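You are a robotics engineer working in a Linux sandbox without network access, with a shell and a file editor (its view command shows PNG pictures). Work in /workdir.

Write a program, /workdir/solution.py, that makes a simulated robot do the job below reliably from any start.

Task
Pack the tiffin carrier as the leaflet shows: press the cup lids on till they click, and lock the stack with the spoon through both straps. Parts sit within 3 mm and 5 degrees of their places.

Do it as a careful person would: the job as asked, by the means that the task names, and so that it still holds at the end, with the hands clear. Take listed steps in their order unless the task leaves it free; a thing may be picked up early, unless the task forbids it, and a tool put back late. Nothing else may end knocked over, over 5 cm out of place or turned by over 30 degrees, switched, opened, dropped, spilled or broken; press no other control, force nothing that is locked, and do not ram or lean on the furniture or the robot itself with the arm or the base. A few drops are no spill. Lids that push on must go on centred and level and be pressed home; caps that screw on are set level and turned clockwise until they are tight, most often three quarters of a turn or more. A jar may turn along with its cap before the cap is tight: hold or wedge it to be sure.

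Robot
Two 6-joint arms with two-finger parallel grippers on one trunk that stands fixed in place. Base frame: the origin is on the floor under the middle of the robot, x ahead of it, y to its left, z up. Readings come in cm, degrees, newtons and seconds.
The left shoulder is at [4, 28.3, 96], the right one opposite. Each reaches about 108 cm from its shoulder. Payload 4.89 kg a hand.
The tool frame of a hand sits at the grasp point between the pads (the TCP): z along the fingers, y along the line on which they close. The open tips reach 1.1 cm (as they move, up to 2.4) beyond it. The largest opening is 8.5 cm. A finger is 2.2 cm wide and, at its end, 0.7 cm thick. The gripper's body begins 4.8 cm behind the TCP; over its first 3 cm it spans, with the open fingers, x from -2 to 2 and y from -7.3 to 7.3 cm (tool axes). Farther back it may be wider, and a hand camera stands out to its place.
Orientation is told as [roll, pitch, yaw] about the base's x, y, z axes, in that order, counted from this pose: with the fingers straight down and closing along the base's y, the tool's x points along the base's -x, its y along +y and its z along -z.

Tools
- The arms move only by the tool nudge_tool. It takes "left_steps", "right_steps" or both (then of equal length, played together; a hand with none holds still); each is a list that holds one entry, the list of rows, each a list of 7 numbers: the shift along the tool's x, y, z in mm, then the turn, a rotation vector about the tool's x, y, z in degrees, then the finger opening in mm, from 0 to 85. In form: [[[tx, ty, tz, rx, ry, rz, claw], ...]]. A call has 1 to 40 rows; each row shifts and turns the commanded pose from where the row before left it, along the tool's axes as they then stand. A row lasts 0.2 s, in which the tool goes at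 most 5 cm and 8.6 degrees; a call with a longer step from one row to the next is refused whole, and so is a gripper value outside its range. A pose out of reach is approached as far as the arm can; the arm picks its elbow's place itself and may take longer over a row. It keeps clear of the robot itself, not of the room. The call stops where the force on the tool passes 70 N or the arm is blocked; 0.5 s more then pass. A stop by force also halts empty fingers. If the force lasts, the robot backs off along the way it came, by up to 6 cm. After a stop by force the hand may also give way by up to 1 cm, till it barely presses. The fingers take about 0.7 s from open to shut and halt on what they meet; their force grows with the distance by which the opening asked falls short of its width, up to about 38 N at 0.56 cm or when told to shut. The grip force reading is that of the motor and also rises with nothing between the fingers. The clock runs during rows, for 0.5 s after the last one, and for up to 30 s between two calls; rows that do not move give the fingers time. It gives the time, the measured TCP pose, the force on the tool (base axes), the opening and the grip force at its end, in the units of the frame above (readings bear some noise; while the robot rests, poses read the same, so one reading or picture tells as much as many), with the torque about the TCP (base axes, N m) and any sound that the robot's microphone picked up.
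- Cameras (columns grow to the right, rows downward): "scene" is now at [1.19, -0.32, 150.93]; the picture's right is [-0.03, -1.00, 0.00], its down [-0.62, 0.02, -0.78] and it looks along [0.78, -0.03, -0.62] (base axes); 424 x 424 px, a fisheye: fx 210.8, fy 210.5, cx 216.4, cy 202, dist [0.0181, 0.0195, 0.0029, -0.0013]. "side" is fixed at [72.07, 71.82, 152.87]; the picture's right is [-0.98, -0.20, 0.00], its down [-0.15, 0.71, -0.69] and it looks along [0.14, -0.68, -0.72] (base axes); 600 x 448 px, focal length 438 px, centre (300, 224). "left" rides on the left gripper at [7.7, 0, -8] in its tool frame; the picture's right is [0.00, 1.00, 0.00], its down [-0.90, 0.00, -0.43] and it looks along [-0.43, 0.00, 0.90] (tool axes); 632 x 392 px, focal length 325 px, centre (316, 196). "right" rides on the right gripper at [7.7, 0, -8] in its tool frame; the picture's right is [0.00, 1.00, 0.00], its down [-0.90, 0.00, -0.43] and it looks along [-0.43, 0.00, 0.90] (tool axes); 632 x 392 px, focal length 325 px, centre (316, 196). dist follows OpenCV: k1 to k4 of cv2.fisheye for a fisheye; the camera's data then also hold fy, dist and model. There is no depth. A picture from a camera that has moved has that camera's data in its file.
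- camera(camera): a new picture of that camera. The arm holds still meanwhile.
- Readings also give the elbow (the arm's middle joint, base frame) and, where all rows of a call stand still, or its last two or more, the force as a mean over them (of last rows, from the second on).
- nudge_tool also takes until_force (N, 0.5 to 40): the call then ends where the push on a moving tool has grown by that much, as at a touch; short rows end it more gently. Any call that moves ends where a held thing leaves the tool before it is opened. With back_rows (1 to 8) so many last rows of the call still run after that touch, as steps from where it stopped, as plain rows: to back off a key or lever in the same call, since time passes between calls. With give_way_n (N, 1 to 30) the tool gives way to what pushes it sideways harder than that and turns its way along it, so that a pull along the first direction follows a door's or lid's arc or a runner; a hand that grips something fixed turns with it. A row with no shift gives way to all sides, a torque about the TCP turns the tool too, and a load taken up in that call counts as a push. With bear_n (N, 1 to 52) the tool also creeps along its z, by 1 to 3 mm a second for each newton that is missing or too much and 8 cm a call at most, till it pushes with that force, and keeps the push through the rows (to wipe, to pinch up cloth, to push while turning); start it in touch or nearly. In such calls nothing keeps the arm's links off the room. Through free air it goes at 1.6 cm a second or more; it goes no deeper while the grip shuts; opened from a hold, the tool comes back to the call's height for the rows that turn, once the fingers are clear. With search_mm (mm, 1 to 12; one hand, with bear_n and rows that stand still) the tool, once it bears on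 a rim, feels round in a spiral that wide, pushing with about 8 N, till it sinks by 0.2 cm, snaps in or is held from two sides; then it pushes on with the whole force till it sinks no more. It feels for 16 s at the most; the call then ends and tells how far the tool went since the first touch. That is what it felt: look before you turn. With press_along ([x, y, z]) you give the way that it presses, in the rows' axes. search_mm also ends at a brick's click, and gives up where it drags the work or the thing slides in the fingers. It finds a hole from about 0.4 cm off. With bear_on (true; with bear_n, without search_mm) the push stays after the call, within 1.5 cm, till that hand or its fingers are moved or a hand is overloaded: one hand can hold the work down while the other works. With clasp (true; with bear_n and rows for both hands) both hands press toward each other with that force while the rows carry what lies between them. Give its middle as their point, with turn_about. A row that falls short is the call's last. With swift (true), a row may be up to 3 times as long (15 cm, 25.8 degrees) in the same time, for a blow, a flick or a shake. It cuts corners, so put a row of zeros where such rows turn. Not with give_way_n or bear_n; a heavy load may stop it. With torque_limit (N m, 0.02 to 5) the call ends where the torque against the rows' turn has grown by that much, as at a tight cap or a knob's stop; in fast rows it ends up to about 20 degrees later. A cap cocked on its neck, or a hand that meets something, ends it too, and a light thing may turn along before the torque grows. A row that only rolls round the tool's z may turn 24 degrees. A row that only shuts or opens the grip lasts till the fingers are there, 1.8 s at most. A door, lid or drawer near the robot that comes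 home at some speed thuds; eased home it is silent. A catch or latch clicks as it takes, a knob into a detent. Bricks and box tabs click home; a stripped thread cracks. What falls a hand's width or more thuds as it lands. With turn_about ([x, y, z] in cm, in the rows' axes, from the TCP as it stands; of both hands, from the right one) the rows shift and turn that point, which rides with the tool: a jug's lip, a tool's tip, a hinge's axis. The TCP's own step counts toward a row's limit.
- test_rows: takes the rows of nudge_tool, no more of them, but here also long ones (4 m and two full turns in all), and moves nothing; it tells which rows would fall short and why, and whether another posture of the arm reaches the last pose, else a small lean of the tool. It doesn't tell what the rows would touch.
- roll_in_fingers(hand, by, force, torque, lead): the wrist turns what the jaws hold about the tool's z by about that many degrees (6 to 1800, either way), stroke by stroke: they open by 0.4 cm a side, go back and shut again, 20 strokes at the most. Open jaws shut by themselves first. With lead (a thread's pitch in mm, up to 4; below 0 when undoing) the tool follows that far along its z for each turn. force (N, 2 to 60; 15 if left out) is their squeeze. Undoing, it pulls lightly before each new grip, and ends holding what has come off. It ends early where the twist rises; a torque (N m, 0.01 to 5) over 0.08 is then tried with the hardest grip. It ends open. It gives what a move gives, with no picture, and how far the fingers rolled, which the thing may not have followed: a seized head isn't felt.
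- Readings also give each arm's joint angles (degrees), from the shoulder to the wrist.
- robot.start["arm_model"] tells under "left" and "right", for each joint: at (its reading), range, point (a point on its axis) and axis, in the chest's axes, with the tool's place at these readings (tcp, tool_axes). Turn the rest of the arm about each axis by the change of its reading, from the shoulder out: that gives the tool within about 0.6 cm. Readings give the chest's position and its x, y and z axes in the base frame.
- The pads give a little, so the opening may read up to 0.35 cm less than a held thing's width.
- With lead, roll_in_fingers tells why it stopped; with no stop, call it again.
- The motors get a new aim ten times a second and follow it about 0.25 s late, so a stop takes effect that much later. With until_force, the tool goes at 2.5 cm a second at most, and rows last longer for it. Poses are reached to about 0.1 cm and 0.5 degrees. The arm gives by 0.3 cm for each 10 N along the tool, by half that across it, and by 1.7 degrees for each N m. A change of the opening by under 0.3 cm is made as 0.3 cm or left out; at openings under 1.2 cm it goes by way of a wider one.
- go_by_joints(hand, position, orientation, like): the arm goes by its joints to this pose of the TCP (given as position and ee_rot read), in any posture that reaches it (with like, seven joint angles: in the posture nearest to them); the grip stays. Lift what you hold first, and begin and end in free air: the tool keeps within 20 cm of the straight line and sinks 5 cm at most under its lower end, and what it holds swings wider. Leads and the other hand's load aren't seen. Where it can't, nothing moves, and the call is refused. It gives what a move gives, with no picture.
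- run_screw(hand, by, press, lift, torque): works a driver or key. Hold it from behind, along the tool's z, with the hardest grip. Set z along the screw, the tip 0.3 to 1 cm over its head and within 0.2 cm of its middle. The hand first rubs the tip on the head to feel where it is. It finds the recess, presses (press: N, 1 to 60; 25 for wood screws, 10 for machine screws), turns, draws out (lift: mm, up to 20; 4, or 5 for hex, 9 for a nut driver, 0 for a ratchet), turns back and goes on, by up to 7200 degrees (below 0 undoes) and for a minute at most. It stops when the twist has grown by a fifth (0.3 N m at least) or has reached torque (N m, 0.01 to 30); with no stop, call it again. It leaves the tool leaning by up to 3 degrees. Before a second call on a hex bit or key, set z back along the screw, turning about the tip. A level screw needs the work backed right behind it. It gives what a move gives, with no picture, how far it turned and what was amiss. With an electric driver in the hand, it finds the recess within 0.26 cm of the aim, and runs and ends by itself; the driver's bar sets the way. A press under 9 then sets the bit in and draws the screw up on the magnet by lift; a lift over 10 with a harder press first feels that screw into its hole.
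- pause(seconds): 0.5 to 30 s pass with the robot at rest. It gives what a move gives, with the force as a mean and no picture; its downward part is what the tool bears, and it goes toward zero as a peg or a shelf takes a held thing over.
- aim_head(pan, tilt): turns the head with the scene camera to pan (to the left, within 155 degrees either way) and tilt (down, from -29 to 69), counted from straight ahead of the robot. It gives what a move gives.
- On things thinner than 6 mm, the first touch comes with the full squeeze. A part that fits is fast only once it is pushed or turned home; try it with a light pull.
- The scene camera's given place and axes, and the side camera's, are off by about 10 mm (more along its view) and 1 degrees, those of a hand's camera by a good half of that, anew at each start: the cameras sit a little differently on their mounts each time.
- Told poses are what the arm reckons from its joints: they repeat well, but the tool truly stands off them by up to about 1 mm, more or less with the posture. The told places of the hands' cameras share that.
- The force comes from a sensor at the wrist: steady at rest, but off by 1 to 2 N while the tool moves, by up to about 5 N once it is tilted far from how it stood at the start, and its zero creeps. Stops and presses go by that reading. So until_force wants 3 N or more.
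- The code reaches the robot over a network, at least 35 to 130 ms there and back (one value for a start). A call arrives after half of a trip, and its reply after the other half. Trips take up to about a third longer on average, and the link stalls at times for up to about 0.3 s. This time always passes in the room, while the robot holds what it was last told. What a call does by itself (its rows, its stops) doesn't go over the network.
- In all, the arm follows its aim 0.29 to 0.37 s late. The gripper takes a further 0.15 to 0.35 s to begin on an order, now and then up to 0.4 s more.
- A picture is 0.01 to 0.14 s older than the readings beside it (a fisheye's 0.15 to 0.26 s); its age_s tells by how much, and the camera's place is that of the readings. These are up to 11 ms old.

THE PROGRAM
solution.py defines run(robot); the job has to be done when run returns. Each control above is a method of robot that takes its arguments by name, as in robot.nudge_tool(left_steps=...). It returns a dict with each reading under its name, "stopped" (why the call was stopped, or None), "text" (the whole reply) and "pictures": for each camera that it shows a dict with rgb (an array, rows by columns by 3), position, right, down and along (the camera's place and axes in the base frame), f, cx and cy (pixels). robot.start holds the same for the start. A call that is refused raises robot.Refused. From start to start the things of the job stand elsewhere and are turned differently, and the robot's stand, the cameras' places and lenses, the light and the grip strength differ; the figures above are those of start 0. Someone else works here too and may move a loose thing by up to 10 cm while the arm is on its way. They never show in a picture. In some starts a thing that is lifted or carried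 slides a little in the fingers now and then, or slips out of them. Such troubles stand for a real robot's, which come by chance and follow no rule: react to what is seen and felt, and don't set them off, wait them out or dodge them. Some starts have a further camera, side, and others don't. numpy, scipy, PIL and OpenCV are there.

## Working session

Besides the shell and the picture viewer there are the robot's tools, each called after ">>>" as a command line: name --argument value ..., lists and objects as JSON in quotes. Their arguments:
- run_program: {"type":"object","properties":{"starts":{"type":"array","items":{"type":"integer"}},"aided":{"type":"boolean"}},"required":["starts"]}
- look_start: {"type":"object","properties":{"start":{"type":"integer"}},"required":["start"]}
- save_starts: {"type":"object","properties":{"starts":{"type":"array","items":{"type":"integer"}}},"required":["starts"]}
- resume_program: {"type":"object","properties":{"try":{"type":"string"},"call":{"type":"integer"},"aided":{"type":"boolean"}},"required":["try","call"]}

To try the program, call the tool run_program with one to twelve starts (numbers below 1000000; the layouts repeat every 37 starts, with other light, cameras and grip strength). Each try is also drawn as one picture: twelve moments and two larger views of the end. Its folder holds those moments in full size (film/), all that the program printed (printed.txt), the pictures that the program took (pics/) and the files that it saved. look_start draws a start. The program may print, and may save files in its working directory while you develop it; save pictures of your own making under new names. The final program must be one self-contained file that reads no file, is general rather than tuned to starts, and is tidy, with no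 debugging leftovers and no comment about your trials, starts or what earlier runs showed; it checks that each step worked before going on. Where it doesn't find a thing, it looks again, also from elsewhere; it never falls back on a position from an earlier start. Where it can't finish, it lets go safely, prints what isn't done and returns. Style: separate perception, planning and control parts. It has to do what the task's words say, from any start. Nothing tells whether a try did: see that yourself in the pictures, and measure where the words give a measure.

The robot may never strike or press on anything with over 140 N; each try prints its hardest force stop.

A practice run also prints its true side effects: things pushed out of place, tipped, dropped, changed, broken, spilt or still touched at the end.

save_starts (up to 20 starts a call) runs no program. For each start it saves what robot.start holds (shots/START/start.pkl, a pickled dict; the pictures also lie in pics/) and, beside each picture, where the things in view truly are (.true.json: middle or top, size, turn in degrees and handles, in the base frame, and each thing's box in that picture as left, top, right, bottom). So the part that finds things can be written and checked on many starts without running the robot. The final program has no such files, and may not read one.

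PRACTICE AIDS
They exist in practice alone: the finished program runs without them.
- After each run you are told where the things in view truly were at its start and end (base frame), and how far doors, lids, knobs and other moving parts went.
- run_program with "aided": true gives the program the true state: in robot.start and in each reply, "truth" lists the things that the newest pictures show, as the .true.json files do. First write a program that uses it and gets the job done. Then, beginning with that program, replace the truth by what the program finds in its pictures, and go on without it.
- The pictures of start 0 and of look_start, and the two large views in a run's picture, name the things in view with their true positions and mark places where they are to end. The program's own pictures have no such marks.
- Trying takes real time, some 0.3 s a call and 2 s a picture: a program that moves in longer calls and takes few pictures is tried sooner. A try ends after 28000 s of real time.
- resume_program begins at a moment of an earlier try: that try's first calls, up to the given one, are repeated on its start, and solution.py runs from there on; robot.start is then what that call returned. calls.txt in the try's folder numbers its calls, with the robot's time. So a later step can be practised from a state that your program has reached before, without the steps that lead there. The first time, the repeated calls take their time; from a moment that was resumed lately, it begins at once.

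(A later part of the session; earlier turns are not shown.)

```bash
cd /workdir; cat src/p5_control.py; cat dev/ed.py; cat build.sh; cat dev/resume.sh
```

```text
# ======================================================================================
# Control
# ======================================================================================

class Setback(Exception):
    """Something went wrong that a fresh look and another try may put right."""


class Arm:
    """One arm with its hand and camera. Poses are in the frame in which its pictures are told."""

    def __init__(self, robot, side):
        self.robot, self.side, self.lens = robot, side, Lens()
        self.claw = WIDE_OPEN  # the opening asked for
        self.held = None  # the part between the fingers, with its pose in the tool frame
        self.least_width = 0.0  # below which the fingers have lost it
        self.way_out = []  # poses that lead back into free air
        self.bias = np.zeros(3)  # of the tool's reading against the camera's
        self.heard = ""
        self.read(robot.start)

    def read(self, reply):
        def own(name):
            return reply[f"{self.side}_{name}"]

        axes = Rotation.from_euler("xyz", own("ee_rot"), degrees=True).as_matrix() @ FINGERS_DOWN
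        self.pose, self.width = pose(own("position") - self.bias, axes), own("gripper_width")
        self.force = np.array(reply.get(f"{self.side}_mean force", own("wrist_force")))
        self.heard += str(reply.get("heard", ""))

    @property
    def place(self):
        return place_of(self.pose)

    def look(self):
        """A new view, in which the held part is measured too."""
        view = View(self.robot.camera(camera=self.side)["pictures"][self.side], self.lens, self.width)
        self.bias += self.place - place_of(view.tool)
        self.pose = view.tool
        if self.held:
            view.held = seen_in_hand(self.held, view)
            self.held.pose = inverse(view.tool) @ view.held.pose
        return view

    def send(self, rows, **options):
        """Run rows of six numbers at the present opening. Gives the reason if they were cut short."""
        rows = [[*map(float, row * [10, 10, 10, 1, 1, 1]), 10.0 * self.claw] for row in rows]
        for first in range(0, len(rows), 40):
            reply = self.robot.nudge_tool(**{f"{self.side}_steps": [rows[first:first + 40]]}, **options)
            self.read(reply)
            if self.held and self.width < self.least_width:
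                name, self.held = self.held.shape.name, None
                raise Setback(f"the {name} slipped out of the fingers")
            if reply["stopped"]:
                return reply["stopped"]
        return ""

    def go(self, corners, stride, turn, **options):
        """Go along straight legs. Tells whether a touch ended it.

        A soft part is at times reported lost while it is still held, so that alone ends nothing.
        """
        for corner in corners:
            for _ in range(8):
                poses = path_through(self.side, [self.pose, corner], stride, turn)
                rows = [step_of(inverse(a) @ b) for a, b in zip(poses, poses[1:])]
                stop = self.send([*rows, np.zeros(6), np.zeros(6)], **options)
                if "left the tool" not in stop:
                    break
            if stop:
                return True
        return False

    def move(self, corners):
        """Go briskly through free air."""
        if self.go(corners, 3.0 if self.held else 4.5, 8.3) or norm(self.place - place_of(corners[-1])) > 1:
            raise Setback("the arm was held up on its way")

    def feel(self, corners, force, stride):
        """Go slowly, up to a touch with this force. Tells whether there was one."""
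        return self.go(corners, stride, 4 * stride + 1, until_force=force)

    def creep(self, corners, force=6.0):
        """Go slowly where there is little room and nothing should be touched."""
        if self.feel(corners, force, 0.5):
            raise Setback("the hand touched something")

    def wait(self, rows=3):
        self.send([np.zeros(6)] * rows)

    def set_claw(self, opening):
        if opening != self.claw:
            self.claw = opening
            self.wait(1)

    def take_hold(self, part, grip, grasp):
        """Close the fingers, gently if the part is soft, and check that it is between them."""
        opening = self.claw
        if grip.squeeze:
            for margin in (0.68, 0.34):
                self.set_claw(grip.squeeze + margin)
        self.set_claw(grip.squeeze)
        self.wait(2)
        if abs(self.width - grip.width) > 0.25:
            self.set_claw(opening)
            raise Setback(f"the fingers didn't close on the {part.shape.name}")
        self.held, self.least_width = replace(part, pose=inverse(grasp)), self.width - 0.2

    def let_go(self):
        """Gives the part that was held, at the pose where it was let go."""
        part, self.held = replace(self.held, pose=self.pose @ self.held.pose), None
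        self.set_claw(GRIPS[part.shape].release)
        self.wait(2)
        return part

    def lower(self, goal, careful=0.9):
        """Feel the held part down from this height on; tells how far above the goal it came to rest."""
        soft = self.held.shape is DUMPLING
        height = self.place[2] - place_of(goal)[2]
        above = [shifted(goal, z * UP) for z in (height, min(height, careful))]
        if not self.feel(above, 5.0, 0.4):
            self.feel([shifted(goal, (0 if soft else -0.5) * UP)], 3.0 if soft else 4.0, 0.08)
        return self.place[2] - place_of(goal)[2]

    def press_till_snap(self):
        """Push straight down, harder each time. Tells whether a snap was heard."""
        for force in (22.0, 28.0, 34.0):
            self.feel([shifted(self.pose, -1.9 * UP)], force, 0.05)
            if "snap" in self.heard:
                return True
        return False

    def withdraw(self):
        """Back out into free air the way the hand came."""
        while self.way_out:
            self.creep(self.way_out[:1], force=9.0)
            self.way_out.pop(0)
p1='/workdir/src/p1_geometry.py';p2='/workdir/src/p2_models.py'; p3='/workdir/src/p3_perception.py'; p4='/workdir/src/p4_planning.py'; p5='/workdir/src/p5_control.py'; p6='/workdir/src/p6_job.py'; tr='/workdir/dev/trace.py'
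def sub(f,a,b,n=1):
    s=open(f).read(); assert a in s,(f,a); open(f,'w').write(s.replace(a,b,n))
def cut(f,a,b,new):
    s=open(f).read(); i=s.index(a); j=s.index(b,i) if b else len(s); open(f,'w').write(s[:i]+new+s[j:])
#!/bin/bash
cd /workdir; cat src/p[1-6]*.py > solution.py; for f in "$@"; do cat dev/$f.py >> solution.py; done; python3 -c "import ast;ast.parse(open('solution.py').read())"
#!/bin/bash
# resume.sh RUN CALL [extra dev files]: build with the state that RUN had at CALL
cd /workdir; r=$1; c=$2; shift 2; ./build.sh trace "$@"
python3 - $r $c >> solution.py <<'P'
import sys,pickle
log,S=pickle.load(open(f'/workdir/runs/{sys.argv[1]}/log2.pkl','rb'))
print('_RESUME='+repr([s[1] for s in S if s[0]==int(sys.argv[2])][-1]))
P
```

```bash
cd /workdir; cat src/p4_planning.py
```

```text
# ======================================================================================
# Planning
# ======================================================================================

@dataclass(eq=False)
class Step:
    """A step of the leaflet. The seat is in the frame's axes, whose x runs through both straps."""
    name: str
    shape: Shape
    seat: np.ndarray
    colour: int = 0  # of a cup: its rank among the three, from green over yellow to red
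    cup: "Step" = None  # of a lid: the cup that it closes


def around(radius, angle, height):
    return pose(radius * heading(angle) + height * UP)


FOOTING = Step("frame", FRAME, pose())
CUPS = [Step(f"{name} relish", CUP, around(3.1, angle, 0.95), colour)
        for name, angle, colour in (("green", 90, 0), ("red", 210, 2), ("yellow", 330, 1))]
LIDS = [Step(f"lid of the {cup.name}", LID, cup.seat @ LID_SEAT, cup=cup) for cup in CUPS]
DUMPLINGS = [Step(f"dumpling {n + 1}", DUMPLING, around(3.3, 30 + 120 * n, 6.55)) for n in range(3)]
LOCK = Step("spoon", SPOON, pose([2.27, 0, 16.85]))
TIERS = [[FOOTING],
         [Step("first deep tin", DEEP_TIN, pose(0.45 * UP))],
         [*CUPS, *LIDS],
         [Step("second deep tin", DEEP_TIN, pose(5.95 * UP))],
         [Step("divider", DIVIDER, pose(6.45 * UP)), *DUMPLINGS],
         [Step("flatbread tin", BREAD_TIN, pose(11.45 * UP))],
         [Step("cover", COVER, pose(14.55 * UP))],
         [Step("handle", HANDLE, pose(16.55 * UP))],
         [LOCK]]
STEPS = [step for tier in TIERS for step in tier]
SMALL_PARTS = [*[CUP, LID, DUMPLING] * 3, DIVIDER, HANDLE, SPOON]
TINS = [DEEP_TIN, DEEP_TIN, BREAD_TIN, COVER]


@dataclass
class Grip:
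    """How a kind of part is held."""
    tips: tuple  # where the fingertips go, in the part's frame
    width: float  # of what lies between the pads
    opening: float  # of the fingers on their way to the part
    release: float  # and on their way from it
    leans: tuple  # of the hand, about the line on which the fingers close
    sways: tuple = (0,)  # of the hand, out of that line
    yaws: tuple = (0,)
    spins: tuple = tuple(range(0, 360, 10))  # turns about the part's axis that give as good a hold
    squeeze: float = 0.0  # the opening that is asked for to hold it

    def styles(self):
        """The tool's poses in the part's frame, before any spin."""
        for yaw, sway, lean in itertools.product(self.yaws, self.sways, self.leans):
            tips = np.add(self.tips, 0.6 * abs(np.sin(np.radians(lean))) * UP)
            axes = turned(X, sway) @ turned(Y, lean) @ pose(axes=FINGERS_DOWN)
            yield level_pose(tips, yaw) @ axes @ pose(-fingertip(self.width) * UP)


def either_way(*angles):
    return tuple(sorted({sign * angle for angle in angles for sign in (1, -1)}))


def wall_grip(height):
    return Grip((5.93, 0, height), 0.4, 2.6, 1.6, either_way(0, 12), yaws=(90, 270))


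GRIPS = {
    FRAME: Grip((6.4, 0, 16), 0.3, 3.0, 2.5, either_way(0, 15, 30), yaws=(90, 270), spins=(0, 180)),
    DEEP_TIN: wall_grip(3.5), BREAD_TIN: wall_grip(2.1), COVER: wall_grip(1.0),
    CUP: Grip((0, 0, 1.75), 4.7, 6.4, 5.2, either_way(0, 8, 14, 28), spins=tuple(range(0, 360, 5))),
    LID: Grip((0, 0, 1.05), 1.4, 3.4, 2.1, either_way(0, 8, 14, 28, 40)),
    CLOSED_CUP: Grip((0, 0, 3.6), 1.4, 2.4, 2.1, either_way(0, 8, 14)),
    DIVIDER: Grip((0, 0, 2.25), 1.25, 3.2, 2.0, either_way(0, 10, 20)),
    DUMPLING: Grip((0, 0, 0.98), 3.75, 5.8, 4.3, either_way(0, 3, 12, 16, 30), squeeze=3.66),
    HANDLE: Grip((0, 0, 3.7), 1.6, 3.6, 3.0, (0,), sways=either_way(0, 12, 24), spins=(0, 180)),
    SPOON: Grip((4.1, 0, -0.55), 1.0, 2.0, 2.0, (-22,), sways=either_way(0, 5, 10, 15, 20), yaws=(180,),
                spins=(0,)),
    THREADED_SPOON: Grip((8.62, 0, -0.9), 3.2, 4.8, 4.4, either_way(0, 22), yaws=(0, 180), spins=(0,)),
}

# For close fits: the height from which the part is felt down, the height above which it has
# come to rest on a rim, and the offsets in the frame's axes that are then tried.
CROSS = [(0, 0), (0, 0.15), (0, -0.15), (0.15, 0), (-0.15, 0)]
FITS = {**dict.fromkeys(TINS, (0.9, 0.3, CROSS)), LID: (0.9, 0.45, CROSS),
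        HANDLE: (2.5, 0.5, [(x, y) for y in (0, 0.25, -0.25) for x in (0, 0.1, -0.1, 0.2, -0.2)])}

NEAR = 3.5  # the last stretch to a part or to its seat runs along the part's axis
BEFORE_PLATE, THREADED = 16.4, 2.0  # how far short of its seat the spoon is before and after threading
TIGHT, AMPLE, TRANSIT = -0.1, 1.2, 2.5  # clearances: the least, enough for work, enough for speed


class Scene:
    """Where everything is."""

    def __init__(self, boards):
        self.boards = boards
        self.loose = []
        self.stack = None  # the frame, with the tins that are in it
        self.packed = {}  # the parts that lie open in the stack, by their step
        self.done = []  # the steps whose parts are covered or fixed for good
        self.frame_missing = True  # then the hands stay higher than it is

    @property
    def table(self):
        """A pose on the table top, midway between the boards, with y from the right one to the left."""
        right, left = (board.place for board in self.boards)
        return level_pose((right + left) / 2, bearing(left - right) - 90)

    def parts(self, without=None):
        everything = [*self.loose, *filter(None, [self.stack]), *self.packed.values()]
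        return [part for part in everything if part is not without]

    def shape_for(self, step):
        return CLOSED_CUP if any(other.cup is step for other in self.done) else step.shape

    def waiting(self):
        """The steps whose parts aren't in the stack."""
        return [step for step in STEPS if step not in self.done and step not in self.packed]

    def missing(self):
        """The shapes of the parts that should be lying about but haven't been found."""
        shapes = [self.shape_for(step) for step in self.waiting()]
        for part in self.loose:
            shapes.remove(part.shape)
        return shapes

    def candidates(self, step):
        """The parts that will do for a step, the most convenient first."""
        if step in self.packed:
            return [self.packed[step]]
        parts = [part for part in self.loose if part.shape is self.shape_for(step)]
        if self.shape_for(step) is CUP:
            rank = sum(other.shape is CUP and other.colour < step.colour for other in self.waiting())
            return [sorted(parts, key=lambda cup: cup.redness)[min(rank, len(parts) - 1)]]
        return sorted(parts, key=lambda part: (not self.in_stack(part.place), tilt_of(part.pose) > 8,
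                                               apply(inverse(self.table), part.place)[0]))

    def seat_of(self, step):
        if step.cup:
            return aligned(self.packed[step.cup].pose, UP) @ LID_SEAT
        return self.stack.pose @ step.seat

    def finish(self, tier):
        """From now on the tier's tin or handle counts as a part of the stack; the rest gets covered."""
        for step in self.packed:
            if step.shape.radius > 6:
                self.stack.shape = joined("stack", self.stack.shape, step.shape, step.seat)
        self.done += [step for step in tier if step not in self.done]
        self.packed = {}

    def remove(self, part):
        self.loose = [other for other in self.loose if other is not part]
        self.packed = {step: other for step, other in self.packed.items() if other is not part}

    def move_stack(self, new_pose):
        change = new_pose @ inverse(self.stack.pose)
        self.stack.pose = new_pose
        for part in self.packed.values():
            part.pose = change @ part.pose

    def in_stack(self, point):
        return self.stack is not None and norm((point - self.stack.place)[:2]) < 7

    def ground(self, points):
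        """The height of the table or of a board under each point."""
        heights = np.full(len(points), TABLE_HEIGHT)
        for board in self.boards:
            local = apply(inverse(board.pose), points)
            heights += BOARD_THICKNESS * (abs(local[:, :2]) < board.shape.surface[:, :2].max(0)).all(1)
        return heights

    def leaflet(self):
        """Points on a wall in front of the leaflet, which leans back from behind the boards."""
        sheet = grid([0.0], steps(-30, 30, 1.5), steps(0, 33, 1.5)).reshape(-1, 3)
        return apply(self.table @ pose(BOARD_SIZE / 2 * X) @ turned(Y, 28), sheet)


class Space:
    """The room that one hand has, with what it holds, among the things of the scene."""

    def __init__(self, scene, side, without=None):
        self.scene, self.side = scene, side
        surfaces = [part.surface for part in (*scene.boards, *scene.parts(without))]
        self.points = np.vstack([*surfaces, scene.leaflet()])
        self.floor = TABLE_HEIGHT + FRAME.height * scene.frame_missing

    def clearance(self, tool, width, held=None):
        low, high = hand_boxes(round(width, 1))
        local = apply(inverse(tool), self.points)
        local[:, 1] = abs(local[:, 1])
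        near = local[((local > low.min(0) - TRANSIT) & (local < high.max(0) + TRANSIT)).all(1)]
        gaps = [signed_length(np.maximum(low[:, None] - near, near - high[:, None])).min(initial=TRANSIT)]
        balls = posture(self.side, tool).wrist
        tall = self.points[self.points[:, 2] > balls[:, 2].min() - WRIST_RADIUS - TRANSIT]
        gaps.append(norm(tall - balls[:, None]).min(initial=np.inf) - WRIST_RADIUS)
        outermost = apply(tool, hand_corners(round(width, 1)))
        if held:
            carried = tool @ held.pose
            local = apply(inverse(carried), self.points)
            near = local[norm(local - held.shape.height / 2 * UP) < held.shape.size + TRANSIT]
            gaps += [solid.distance(near).min(initial=TRANSIT) for solid in held.shape.solids]
            outermost = np.vstack([outermost, apply(carried, held.shape.surface[::3])])
        return min(*gaps, (outermost[:, 2] - np.maximum(self.scene.ground(outermost), self.floor)).min())

    def least_clearance(self, corners, width, held=None, spacing=1.5, give_up=-np.inf):
        """The clearance along a path, or minus infinity if the arm can't follow it."""
        least = np.inf
        for tool in reversed(path_through(self.side, corners, spacing, 4 * spacing)):
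            if tool is not corners[0] and not posture(self.side, tool).possible:
                return -np.inf
            least = min(least, self.clearance(tool, width, held))
            if least < give_up:
                break
        return least

    def merit(self, way, width):
        """How good a way to or from a part is: clear of things, and away from the arm's limits."""
        arm = posture(self.side, way[0])
        if not arm.possible or arm.reach > LONGEST_REACH - 0.3:
            return -np.inf
        clearance = self.least_clearance(way, width, give_up=TIGHT)
        if clearance < TIGHT:
            return -np.inf
        return min(clearance, AMPLE) - 0.1 * (arm.roll / 180) ** 2 - 0.02 * max(0, arm.reach - 75)


def path_through(side, corners, stride, turn):
    """Tool poses along straight legs. The hand turns about the vertical, the way its wrist allows."""
    poses = [corners[0]]
    for A, B in zip(corners, corners[1:]):
        a, b = posture(side, A), posture(side, B)
        *_, z, w = Rotation.from_matrix(B[:3, :3] @ A[:3, :3].T).as_quat()
        expected = (b.swing - a.swing) - (b.roll - a.roll)
        twist = expected + wrapped(2 * np.degrees(np.arctan2(z, w)) - expected)
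        untwisted = pose(place_of(B), rotation(-twist * UP) @ B[:3, :3])
        tilting = norm(step_of(inverse(A) @ untwisted)[3:])
        longest = max(norm(place_of(B) - place_of(A)) / stride, np.hypot(twist, tilting) / turn, 1e-3)
        for share in steps(0, 1, 1 / longest)[1:]:
            T = between(A, untwisted, share)
            poses.append(pose(place_of(T), rotation(share * twist * UP) @ T[:3, :3]))
    return poses


def within_reach(side, tool):
    inward = unit((ARM_BASE[side] - place_of(tool)) * [1, 1, 0])
    for pull in range(30):
        if posture(side, shifted(tool, pull * inward)).reach < LONGEST_REACH - 0.3:
            break
    return shifted(tool, pull * inward)


def plan_route(space, start, goal, width, held):
    """Corners of a path that goes up, across at the lowest clear height, and down; or None."""
    ends = [place_of(start)[2], place_of(goal)[2]]
    needed = [min(space.clearance(tool, width, held), AMPLE) - 0.3 for tool in (start, goal)]
    for height in np.arange(min(ends), TABLE_HEIGHT + 50, 2.5):
        tops = [within_reach(space.side, shifted(tool, (height - z) * UP)) if height > z + 0.5 else tool
                for tool, z in zip((start, goal), ends)]
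        legs = (tops, TRANSIT - 0.3), ([start, tops[0]], needed[0]), ([tops[1], goal], needed[1])
        if all(space.least_clearance(leg, width, held, 2.0, least) >= least for leg, least in legs):
            return [tool for tool in tops if tool is not start and tool is not goal] + [goal]
    return None


def plan_view(space, target, distance, roll):
    """A tool pose from which the camera sees the target, from this distance or a little more."""
    outward = bearing(target - ARM_BASE[space.side])
    hand = pose(axes=FINGERS_DOWN)
    hand = turned(UP, posture(space.side, shifted(hand, target)).swing - roll) @ hand
    for farther, swing in itertools.product(range(0, 16, 2), range(0, 60, 3)):
        centred = shifted(hand, -apply(hand @ MOUNT, (distance + farther) * UP))
        tool = pose(target) @ turned(heading(outward - 90), swing) @ centred
        arm = posture(space.side, tool)
        if arm.possible and arm.reach < LONGEST_REACH - 0.5 and space.clearance(tool, WIDE_OPEN) >= TRANSIT:
            return tool
    return None


def way_to(scene, shape, target, grasp):
    """Tool poses for a part at the target pose: in free air, near, and at the part."""
    inside = scene.in_stack(place_of(target))
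    if inside and shape is SPOON:
        return [target @ pose(short * X) @ grasp for short in (BEFORE_PLATE + 2.5, BEFORE_PLATE, THREADED)]
    rise = max(TABLE_HEIGHT + FRAME.height + 1.5 - place_of(target)[2], NEAR + 1) if inside else 9
    near = target @ pose(NEAR * UP) @ grasp
    if inside and shape.radius > 3:
        outer = shifted(near, (rise - NEAR) * UP)
    else:
        outer = near @ pose((NEAR - rise) / abs(grasp[2, 2]) * UP)
    return [outer, near, target @ grasp]


@dataclass
class Transfer:
    side: str
    grasp: np.ndarray  # the tool in the part's frame
    turn: float  # of the part on its seat, by which it doesn't look any different
    merit: float


def turns_of(shape):
    return range(0, 360, shape.period) if shape.period else GRIPS[shape].spins


def plan_transfer(scene, sides, part, target, grip=None):
    """The best way for one of the arms to take the part and to put it at the target; or None."""
    grip, plans = grip or GRIPS[part.shape], []
    for side in sorted(sides, key=lambda side: norm(part.place - ARM_BASE[side])):
        space = Space(scene, side, without=part)
        for style in grip.styles():
            def merits(where, width):
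                ways = {spin: way_to(scene, part.shape, where, turned(UP, spin) @ style) for spin in grip.spins}
                return {spin: space.merit(way, width) for spin, way in ways.items()}

            puts = merits(target, grip.release)
            if max(puts.values()) > -np.inf:
                slant = 0.01 * (180 - tilt_of(style))
                for (spin, take), turn in itertools.product(merits(part.pose, grip.opening).items(),
                                                            turns_of(part.shape)):
                    put = puts.get((spin + turn) % 360, -np.inf)
                    merit = min(take, put) + 0.2 * (take + put) - slant
                    plans.append(Transfer(side, turned(UP, spin) @ style, turn, merit))
        if any(plan.merit > 0 for plan in plans):
            break
    return max((plan for plan in plans if plan.merit > -np.inf), key=lambda plan: plan.merit, default=None)


def plan_turn(scene, side, held, target):
    """The best turn on its seat for a part that is already held; or None."""
    space, grasp = Space(scene, side, without=held), inverse(held.pose)
    merits = {turn: space.merit(way_to(scene, held.shape, target @ turned(UP, turn), grasp),
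                                GRIPS[held.shape].release) for turn in turns_of(held.shape)}
    return max((turn for turn in merits if merits[turn] > -np.inf), key=merits.get, default=None)


def free_spots(scene, part, wished):
    """Level poses for the part on even ground, with room round them and near the wished pose."""
    others = np.vstack([other.surface[::3, :2] for other in scene.parts(without=part)])
    rim = (part.shape.radius + 1) * heading(np.arange(0, 360, 30))
    ranked = []
    for spot in apply(scene.table, grid(steps(-9, 9, 1), steps(-44, 44, 1), [0]).reshape(-1, 3)):
        ground = scene.ground(spot + rim)
        room = norm(others - spot[:2]).min(initial=np.inf) - part.shape.radius
        if np.ptp(ground) == 0 and room > 1:
            spot[2] = ground[0]
            ranked.append((min(room, 5) - 0.3 * norm((spot - place_of(wished))[:2]), spot))
    ranked.sort(key=lambda entry: -entry[0])
    return [level_pose(spot, yaw_of(wished)) for _, spot in ranked[:60:5]]


def misfit(part, seat):
    """How far a part is off its seat, as a share of what is allowed."""
    error = inverse(seat) @ part.pose
    yaw = abs(wrapped(yaw_of(error), part.shape.period)) if part.shape.period else 0
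    raised = abs(place_of(error)[2]) + part.shape.radius * np.sin(np.radians(min(tilt_of(error), 90)))
    return max(norm(place_of(error)[:2]) / 0.3, raised / 0.5, tilt_of(error) / 5, yaw / 5)
```

```bash
cd /workdir; cat src/p3_perception.py
```

```text
# ======================================================================================
# Perception
# ======================================================================================

class Lens:
    """How a hand's camera truly sits on its mount, as against how it is told to sit."""

    def __init__(self):
        self.correction = np.eye(4)
        self.zoom = 0.0  # per cent by which the focal length is longer than told


class View:
    """A picture of a hand's camera, with its edges."""

    def __init__(self, picture, lens, width):
        axes = np.array([picture[key] for key in ("right", "down", "along")]).T
        self.told = pose(picture["position"], Rotation.from_matrix(axes).as_matrix())
        self.tool = self.told @ inverse(MOUNT)
        self.lens, self.width = lens, width
        self.held = None  # the part between the fingers, which hides what is behind it
        self.rgb = np.float32(picture["rgb"])
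        self.told_focal = picture["f"]
        self.centre = np.array([picture["cx"], picture["cy"]]) - 0.5
        self.gradient = gradient_tensor(self.rgb)
        self.mask_fingers()

    @property
    def camera(self):
        return self.told @ self.lens.correction

    @property
    def focal(self):
        return self.told_focal * (1 + self.lens.zoom / 100)

    def pixels(self, local):
        return self.centre + self.focal * local[..., :2] / np.maximum(local[..., 2:], 0.5)

    def project(self, points):
        return self.pixels(apply(inverse(self.camera), points))

    def mask_fingers(self):
        free = np.ones(self.rgb.shape[:2], np.uint8)
        for (low, high), sign in itertools.product(finger_boxes(self.width), (-1, 1)):
            corners = grid(*zip(low, high)).reshape(-1, 3) * [1, sign, 1]
            hull = cv2.convexHull(np.int32(self.project(apply(self.tool, corners))))
            cv2.fillConvexPoly(free, hull, 0)
        self.free = cv2.erode(free, np.ones((7, 7), np.uint8), borderValue=0)

    def shows(self, points, blockers=()):
        """Which of the points are in the picture, with nothing in front of them."""
        local = apply(inverse(self.camera), points)
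        seen = (local[:, 2] > 2) & (sample(self.free, self.pixels(local)[None], cv2.INTER_NEAREST)[0] > 0)
        eye = place_of(self.camera)
        sight = unit(points.mean(0) - eye)
        spread = norm(points - points.mean(0)).max()
        for part in blockers:
            if norm(np.cross(part.middle - eye, sight)) < part.shape.size + spread:
                seen &= ~part.hides(eye, points)
        return seen


def sample(image, pixels, interpolation=cv2.INTER_LINEAR):
    return cv2.remap(image, np.float32(pixels), None, interpolation)


def gradient_tensor(rgb):
    """Squared colour gradient (xx, xy, yy), scaled so that 1 is a faint but real edge."""
    smooth = cv2.GaussianBlur(np.sqrt(rgb + 10), (0, 0), 0.8)
    gx, gy = (cv2.Scharr(smooth, cv2.CV_32F, *order) / 32 for order in ((1, 0), (0, 1)))
    tensor = np.stack([(gx * gx).sum(2), (gx * gy).sum(2), (gy * gy).sum(2)], -1)
    grain = np.median(tensor[::3, ::3, 0] + tensor[::3, ::3, 2])
    return tensor / np.float32(6 * grain + (0.008 * smooth.mean()) ** 2)


def edge_points(samples, eye):
    """Where the samples of an edge are when they are seen from the eye."""
    points, directions, radii = samples[:, :3], samples[:, 3:6], samples[:, 6:]
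    towards = eye - points
    towards = towards - directions * (towards * directions).sum(1, keepdims=True)
    sine = np.minimum(radii / (norm(towards)[:, None] + 1e-9), 0.99)
    towards = unit(towards)
    return points + radii * (sine * towards + np.sqrt(1 - sine ** 2) * np.cross(directions, towards))


@dataclass
class Matches:
    """Edge samples, each with the edge in the picture that lies nearest to it."""
    points: np.ndarray
    slopes: np.ndarray  # pixels across the edge for each cm that the point moves
    offsets: np.ndarray  # pixels to the picture's edge
    weights: np.ndarray
    quality: np.ndarray

    def jacobian(self, T):
        """How the offsets shrink with a shift along and a turn about the axes of T."""
        slopes = self.slopes @ T[:3, :3]
        return np.hstack([slopes, np.radians(np.cross(apply(inverse(T), self.points), slopes))])

    def lens_jacobian(self, view):
        """How the offsets grow with a shift and a turn of the camera, and with its zoom."""
        J = self.jacobian(view.camera)
        return np.column_stack([J, J[:, 2] * apply(inverse(view.camera), self.points)[:, 2] / 100])


def match_edges(view, samples, slack):
    """Search across each sample, about as far as slack (cm), for an edge that runs its way."""
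    camera = view.camera
    points = edge_points(samples, place_of(camera))
    local = apply(inverse(camera), points)
    scale = view.focal / np.maximum(local[:, 2], 2)
    normals = unit(np.cross(local, samples[:, 3:6] @ camera[:3, :3])[:, :2])
    spread = np.maximum(slack * scale, 1.0)[:, None]
    reach = int(min(2.5 * spread.max(), 45)) + 2
    across = np.arange(-reach, reach + 1.0)
    tensor = sample(view.gradient, view.pixels(local)[:, None] + across[:, None] * normals[:, None])
    nx, ny = normals[:, :1], normals[:, 1:]
    energy = nx * nx * tensor[..., 0] + 2 * nx * ny * tensor[..., 1] + ny * ny * tensor[..., 2]
    strength = np.sqrt(np.maximum(energy, 0))
    before, here, after = strength[:, :-2], strength[:, 1:-1], strength[:, 2:]
    parallel = np.clip(4 * (energy / (tensor[..., 0] + tensor[..., 2] + 1e-6))[:, 1:-1] - 2.8, 0, 1)
    evidence = (here >= before) * (here > after) * parallel * here ** 2 / (here ** 2 + 1)
    offsets = across[1:-1] + np.clip((after - before) / (4 * here - 2 * before - 2 * after + 1e-6), -1, 1)
    weights = evidence * np.exp(-0.5 * (offsets / spread) ** 2)
    offsets = (weights * offsets).sum(1) / (weights.sum(1) + 1e-9)
    quality = weights.max(1)
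    depthwise = -(normals * local[:, :2]).sum(1) / np.maximum(local[:, 2], 2)
    slopes = scale[:, None] * np.column_stack([normals, depthwise]) @ camera[:3, :3].T
    return Matches(points, slopes, offsets, quality / (4 * spread[:, 0] ** 2), quality)


def visible_samples(part, view, others=()):
    """Which samples of a part's edges the view shows."""
    samples = moved(part.pose, part.shape.edges)
    eye = place_of(view.camera)
    points = edge_points(samples, eye)
    end_on = norm(np.cross(unit(points - eye), samples[:, 3:6])) < 0.25
    return view.shows(points, [part, *others, *filter(None, [view.held])]) & ~end_on


def leeway(shape, across=2.0, height=2.0, tilt=20.0, yaw=20.0):
    """How far a fit may stray from its first guess, along and about the part's own axes."""
    return np.array([across, across, height, tilt, tilt, yaw if shape.period else 0.01])


def fit(part, views, freedom, others=(), slack=0.4, pivot=np.eye(4)):
    """The part at the pose near its present one that best suits the edges in the views.

    The freedom counts along and about the axes of pivot, a pose in the part's own frame.
    """
    part = replace(part)
    guess, stiffness = part.pose @ pivot, np.diag(np.asarray(freedom, float) ** -2)
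    schedule = np.geomspace(slack, 0.06, 4 + int(2 * np.log2(slack / 0.06)))
    for round_, spread in enumerate(schedule):
        if round_ in (0, len(schedule) // 2):
            seen = [(view, visible_samples(part, view, others)) for view in views]
            seen = [(view, chosen) for view, chosen in seen if chosen.sum() >= 8]
        samples, here = moved(part.pose, part.shape.edges), part.pose @ pivot
        matches = [match_edges(view, samples[chosen], spread) for view, chosen in seen]
        normal, pull = stiffness.copy(), stiffness @ step_of(inverse(here) @ guess)
        for match in matches:
            J = match.jacobian(here)
            weighted = J.T * match.weights * max(1.0, spread / 0.1) ** 2
            normal += weighted @ J
            pull += weighted @ match.offsets
        part.pose = nudged(here, np.linalg.solve(normal, pull)) @ inverse(pivot)
    count = sum(len(match.quality) for match in matches)
    part.score = sum(match.quality.sum() for match in matches) / (count + 10)
    return part


def seen_in_hand(held, view):
    """The held part as the view shows it. It may have slid down or swung between the pads."""
    pads = pose((fingertip(view.width) - 0.5) * UP)

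    def tried(slide=0.0, swing=0.0):
        in_tool = pads @ pose(slide * UP) @ turned(Y, swing) @ inverse(pads) @ held.pose
        return fit(replace(held, pose=view.tool @ in_tool), [view], [0.4, 0.1, 0.4, 2.0, 5.0, 3.0],
                   slack=0.3, pivot=inverse(in_tool) @ pads)

    if held.shape is DUMPLING:  # too round to be measured from one side
        return replace(held, pose=view.tool @ held.pose)
    first = tried()
    if first.score > 0.45:
        return first
    best = max(itertools.starmap(tried, itertools.product((0, 0.6, 1.2), range(-30, 31, 10))),
               key=lambda part: part.score)
    return best if best.score > first.score + 0.15 else first


def pad_matches(view, slack):
    return match_edges(view, moved(view.tool, pad_edges(view.width)[0]), slack)


def calibrate_by_pads(views):
    """Find the camera's place on the hand from the pads, which stand still in all its views."""
    brightness = np.mean([np.log(view.rgb.sum(2) + 10) for view in views], axis=0)
    samples, brighter = (array[::3] for array in pad_edges(views[0].width))
    sides = [apply(inverse(MOUNT), samples[:, :3] + sign * brighter) for sign in (1, -1)]
    shifts = grid(*[steps(-2.0, 2.0, 0.08)] * 2, steps(-4.0, 4.0, 0.1)).reshape(-1, 3)
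    contrast = []
    for some in np.array_split(shifts, 16):
        light, dark = (sample(brightness, views[0].pixels(side - some[:, None])) for side in sides)
        contrast.append((np.clip(light - dark, -0.4, 0.4) * (np.minimum(light, dark) > 0)).mean(1))
    views[0].lens.correction = pose(shifts[np.concatenate(contrast).argmax()])
    calibrate(views, [], slack=0.12)


def calibrate(views, parts, slack=0.5):
    """Adjust the lens of the views till they agree on the pads and on the parts."""
    lens = views[0].lens
    stiffness = np.diag(np.array([1.0, 1.0, 1.0, *([0.7] * 4 if parts else [0.01] * 4)]) ** -2)
    for spread in np.geomspace(slack, 0.06, 9):
        parts = [fit(part, views, leeway(part.shape), slack=spread) for part in parts]
        normal = stiffness.copy()
        pull = stiffness @ np.append(step_of(lens.correction), lens.zoom)
        for view in views:
            match = pad_matches(view, min(spread, 0.1))
            J = match.lens_jacobian(view)
            weighted = J.T * match.quality / (2 * len(views))
            normal += weighted @ J
            pull += weighted @ match.offsets
        for part in parts:
            joint, joint_pull = np.zeros((13, 13)), np.zeros(13)
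            joint[7:, 7:] = np.diag(leeway(part.shape) ** -2)
            for view in views:
                chosen = visible_samples(part, view)
                if chosen.sum() >= 8:
                    match = match_edges(view, moved(part.pose, part.shape.edges[chosen]), spread)
                    J = np.hstack([match.lens_jacobian(view), match.jacobian(part.pose)])
                    joint += J.T * match.weights @ J
                    joint_pull += J.T * match.weights @ match.offsets
            coupling = joint[:7, 7:] @ np.linalg.inv(joint[7:, 7:])
            normal += joint[:7, :7] - coupling @ joint[7:, :7]
            pull += joint_pull[:7] - coupling @ joint_pull[7:]
        step = -np.linalg.solve(normal, pull)
        lens.correction, lens.zoom = nudged(lens.correction, step[:6]), lens.zoom + step[6]
        for view in views:
            view.mask_fingers()


class EdgeVolume:
    """The edges of several views, traced back into a block of space over the table."""

    CELL = 0.3

    def __init__(self, views, centre, half_size, height):
        self.count = int(half_size / self.CELL)
        self.origin = centre @ pose([-self.count * self.CELL, -self.count * self.CELL, 0])
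        side, levels = 2 * self.count + 1, int(height / self.CELL) + 2
        total = np.zeros((levels, side, side, 7), np.float32)
        for view in views:
            forms = self.edge_forms(view, 0.25 * view.focal / norm(place_of(view.camera) - place_of(centre)))
            to_camera = inverse(view.camera) @ self.origin
            pinhole = np.array([[view.focal, 0, view.centre[0]], [0, view.focal, view.centre[1]], [0, 0, 1]])
            for level in range(levels):
                cells = np.column_stack([to_camera[:3, 1] * self.CELL, to_camera[:3, 0] * self.CELL,
                                         apply(to_camera, level * self.CELL * UP)])
                total[level] += cv2.warpPerspective(forms, pinhole @ cells, (side, side),
                                                    flags=cv2.INTER_NEAREST | cv2.WARP_INVERSE_MAP)
        forms = total[..., :6] / np.maximum(total[..., 6:], min(3, len(views)))
        self.forms = np.ascontiguousarray(np.moveaxis(forms, -1, 1))

    def edge_forms(self, view, blur):
        """For each pixel, a quadratic form that is high for a direction along the edge seen there."""
        xx, xy, yy = np.moveaxis(view.gradient, -1, 0)
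        energy, angle = np.hypot(xx - yy, 2 * xy), np.arctan2(2 * xy, xx - yy) / 2
        size = 100 * np.sqrt(np.minimum(energy, 9e4))
        thin = cv2.Canny(np.int16(size * np.cos(angle)), np.int16(size * np.sin(angle)), 40, 40, L2gradient=True)
        v, u = np.nonzero(thin * view.free)
        rays = np.column_stack([(np.column_stack([u, v]) - view.centre) / view.focal, np.ones(len(u))])
        across = unit(np.cross(rays, heading(np.degrees(angle[v, u]) + 90)))
        along = unit(np.cross(across, rays))
        axes = view.camera[:3, :3].T @ self.origin[:3, :3]
        strength = 2.5 * blur * energy[v, u] / (energy[v, u] + 1)
        forms = np.zeros((*thin.shape, 7), np.float32)
        forms[v, u, :6] = strength[:, None] * (self.products(along @ axes) - self.products(across @ axes))
        forms = cv2.GaussianBlur(forms, (0, 0), blur)
        forms[..., 6] = view.free
        return forms

    @staticmethod
    def products(v):
        return v[:, [0, 1, 2, 0, 0, 1]] * v[:, [0, 1, 2, 1, 2, 2]] * [1, 1, 1, 2 ** 0.5, 2 ** 0.5, 2 ** 0.5]

    def sweep(self, shape, stance):
        """How well the shape's top edges match at each cell, if it stands like this over the cell."""
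        samples, eye = moved(stance, shape.edges), 1000 * UP
        points = edge_points(samples, eye)
        cells = np.round(points / self.CELL).astype(int)
        usable = ~Part(shape, stance).hides(eye, points) & (abs(samples[:, 5]) < 0.8)
        chosen = np.nonzero(usable & (cells[:, 2] >= 0) & (cells[:, 2] < len(self.forms)))[0]
        chosen = chosen[::len(chosen) // 40 + 1]
        side = 2 * self.count + 1
        score = np.zeros((side, side), np.float32)
        for (i, j, level), factors in zip(cells[chosen], self.products(samples[chosen, 3:6])):
            target = score[max(0, -i):side - max(0, i), max(0, -j):side - max(0, j)]
            for form, factor in zip(self.forms[level], np.float32(factors / len(chosen))):
                if abs(factor) > 0.003:
                    target += factor * form[max(0, i):side + min(0, i), max(0, j):side + min(0, j)]
        return score

    def guesses(self, shape, stances, count, known):
        """The most likely poses of the shape, each at a different spot and none on a known part."""
        scores = np.array([self.sweep(shape, stance) for stance in stances])
        best, found = scores.max(0), []
        for part in known:
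            plan = apply(inverse(self.origin) @ part.pose, part.shape.surface)[:, 1::-1] / self.CELL
            cv2.fillConvexPoly(best, cv2.convexHull(np.int32(plan)), -1.0)
        for _ in range(count):
            i, j = np.unravel_index(best.argmax(), best.shape)
            cv2.circle(best, (int(j), int(i)), int(1.2 / self.CELL), -1.0, -1)
            stance = stances[scores[:, i, j].argmax()]
            found.append(self.origin @ shifted(stance, self.CELL * np.array([i, j, 0])))
        return found


def stances_of(shape):
    """The ways in which the shape may lie level, and those in which it may hang over an edge."""
    yaws = np.arange(0, shape.period, 50 / shape.radius) if shape.period else [0]
    level = [level_pose(height * UP, yaw) for height in shape.rests for yaw in yaws]
    leaning = []
    for lean, way, yaw in itertools.product(shape.leans, range(0, 360, 45), yaws):
        T = turned(heading(way), lean) @ turned(UP, yaw)
        leaning.append(shifted(T, -apply(T, shape.surface)[:, 2].min() * UP))
    return level, leaning


def overlap(a, b):
    """The share of the smaller part's plan that the other part covers."""
    plans = [set(map(tuple, np.round(part.surface[:, :2]))) for part in (a, b)]
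    return len(plans[0] & plans[1]) / min(map(len, plans))


def patch_colour(part, views):
    """The colour of the part's top, or None if no view shows it."""
    points = apply(part.pose, part.shape.patch[:, :3])
    colours = np.vstack([sample(view.rgb, view.project(points)[None])[0][view.shows(points, [part])]
                         for view in views])
    return np.median(colours, axis=0) + 4 if len(colours) else None


def looks_right(part, views):
    """Food must be coloured and steel must be grey."""
    if part.shape.patch is None:
        return True
    colour = patch_colour(part, views)
    if colour is None:
        return False
    saturation = np.log(colour.max() / colour.min())
    return saturation > 0.5 if part.shape.food else saturation < 0.5


def refined(shape, guess, views, known):
    """The part that a rough guess leads to."""
    def support(T):
        return sum(match_edges(view, moved(T, shape.edges), 0.3).quality.sum() for view in views)

    part = Part(shape, guess)
    if shape.doubts:
        part = fit(part, views, leeway(shape, tilt=0.01), known, slack=0.5)
        part.pose = max((part.pose @ doubt for doubt in shape.doubts), key=support)
    return fit(part, views, leeway(shape), known, slack=0.5)


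def find_parts(wanted, views, centre, half_size, known=(), tolerance=0.5):
    """Look for the wanted shapes within half_size of centre, a pose on the table top.

    The plain cases are taken first; what is missing then is sought in the space that is left.
    """
    volume = EdgeVolume(views, centre, half_size, 9)
    found, missing = [], list(wanted)
    for thorough in (False, True):
        candidates = []
        for shape in dict.fromkeys(missing):
            count = missing.count(shape) + (7 if thorough else 3)
            least = shape.least_score if thorough else max(shape.least_score, 0.55)
            for stances in filter(None, stances_of(shape)[:1 + thorough]):
                for guess in volume.guesses(shape, stances, count, [*known, *found]):
                    part = refined(shape, guess, views, [*known, *found])
                    hovering = min(abs(part.surface[:, 2].min() - place_of(centre)[2] - np.array([0, *shape.rests])))
                    if part.score > least and hovering < tolerance and looks_right(part, views):
                        candidates.append(part)
        for part in sorted(candidates, key=lambda part: (part.shape is DUMPLING, -part.score)):
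            if part.shape in missing and all(overlap(part, other) < 0.3 for other in [*known, *found]):
                found.append(part)
                missing.remove(part.shape)
    for cup in (part for part in found if part.shape is CUP):
        red, green, _ = patch_colour(cup, views)
        cup.redness = np.log(red / green)
    return found


def colours_at(picture, points):
    """What any camera's picture shows at these points, and whether they are in the picture."""
    axes = np.array([picture[key] for key in ("right", "down", "along")]).T
    local = (points - picture["position"]) @ axes
    if "dist" in picture:
        radius = norm(local[..., :2]) + 1e-9
        angle = np.arctan2(radius, local[..., 2])
        scale = angle * np.polyval([*picture["dist"][::-1], 1], angle ** 2) / radius
    else:
        scale = 1 / np.maximum(local[..., 2], 1e-3)
    focal = np.array([picture["f"], picture.get("fy", picture["f"])])
    pixels = focal * scale[..., None] * local[..., :2] + [picture["cx"] - 0.5, picture["cy"] - 0.5]
    inside = (pixels >= 0) & (pixels < np.array(picture["rgb"].shape[1::-1]) - 1)
    return sample(np.float32(picture["rgb"]), pixels), inside.all(-1) & (local[..., 2] > 0)


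def warmth_at(pictures, points):
    """From -1 for blue to 1 for the colour of wood."""
    total, count = 0.0, 0.0
    for picture in pictures:
        rgb, seen = colours_at(picture, points)
        total += seen * np.clip(2 * np.log((rgb[..., 0] + 8) / (rgb[..., 2] + 8)), -1, 1)
        count += seen
    return np.float32(total / np.maximum(count, 1))


def best_match(pictures, poses, span, pattern):
    """The score and the pose, within span of one of the poses, at which a warmth pattern fits best."""
    spans = [np.arange(-span - size // 2, span + size // 2 + 1) for size in pattern.shape]
    cells, results = grid(*spans, [0])[:, :, 0], []
    for T in poses:
        scores = cv2.matchTemplate(warmth_at(pictures, apply(T, cells)), np.float32(pattern), cv2.TM_CCORR)
        i, j = np.unravel_index(scores.argmax(), scores.shape)
        results.append((scores.max() / abs(pattern).sum(), T @ pose([i - span, j - span, 0])))
    return max(results, key=lambda result: result[0])


def find_boards(pictures):
    """The two wooden boards, right one first, as parts with a score."""
    x, y = np.moveaxis(abs(grid(np.arange(-19, 20), np.arange(-54, 55))), -1, 0)
    pair = np.where(np.maximum(x, abs(y - BOARD_SPACING / 2)) <= BOARD_SIZE / 2, 1.0, -1.0)
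    single = np.where(np.maximum(x, y) <= BOARD_SIZE / 2, 0.6, -1.0)[:, 35:-35]
    ahead = pose([80, 0, TABLE_HEIGHT + BOARD_THICKNESS])
    _, middle = best_match(pictures, [turned(UP, yaw) @ ahead for yaw in range(-90, 91, 3)], 45, pair)
    boards = []
    for shape, offset in zip(BOARDS, (-BOARD_SPACING / 2, BOARD_SPACING / 2)):
        poses = [middle @ level_pose(offset * Y, yaw) for yaw in range(-12, 13)]
        score, top = best_match(pictures, poses, 7, single)
        boards.append(Part(shape, shifted(top, -BOARD_THICKNESS * UP), score))
    return boards
```

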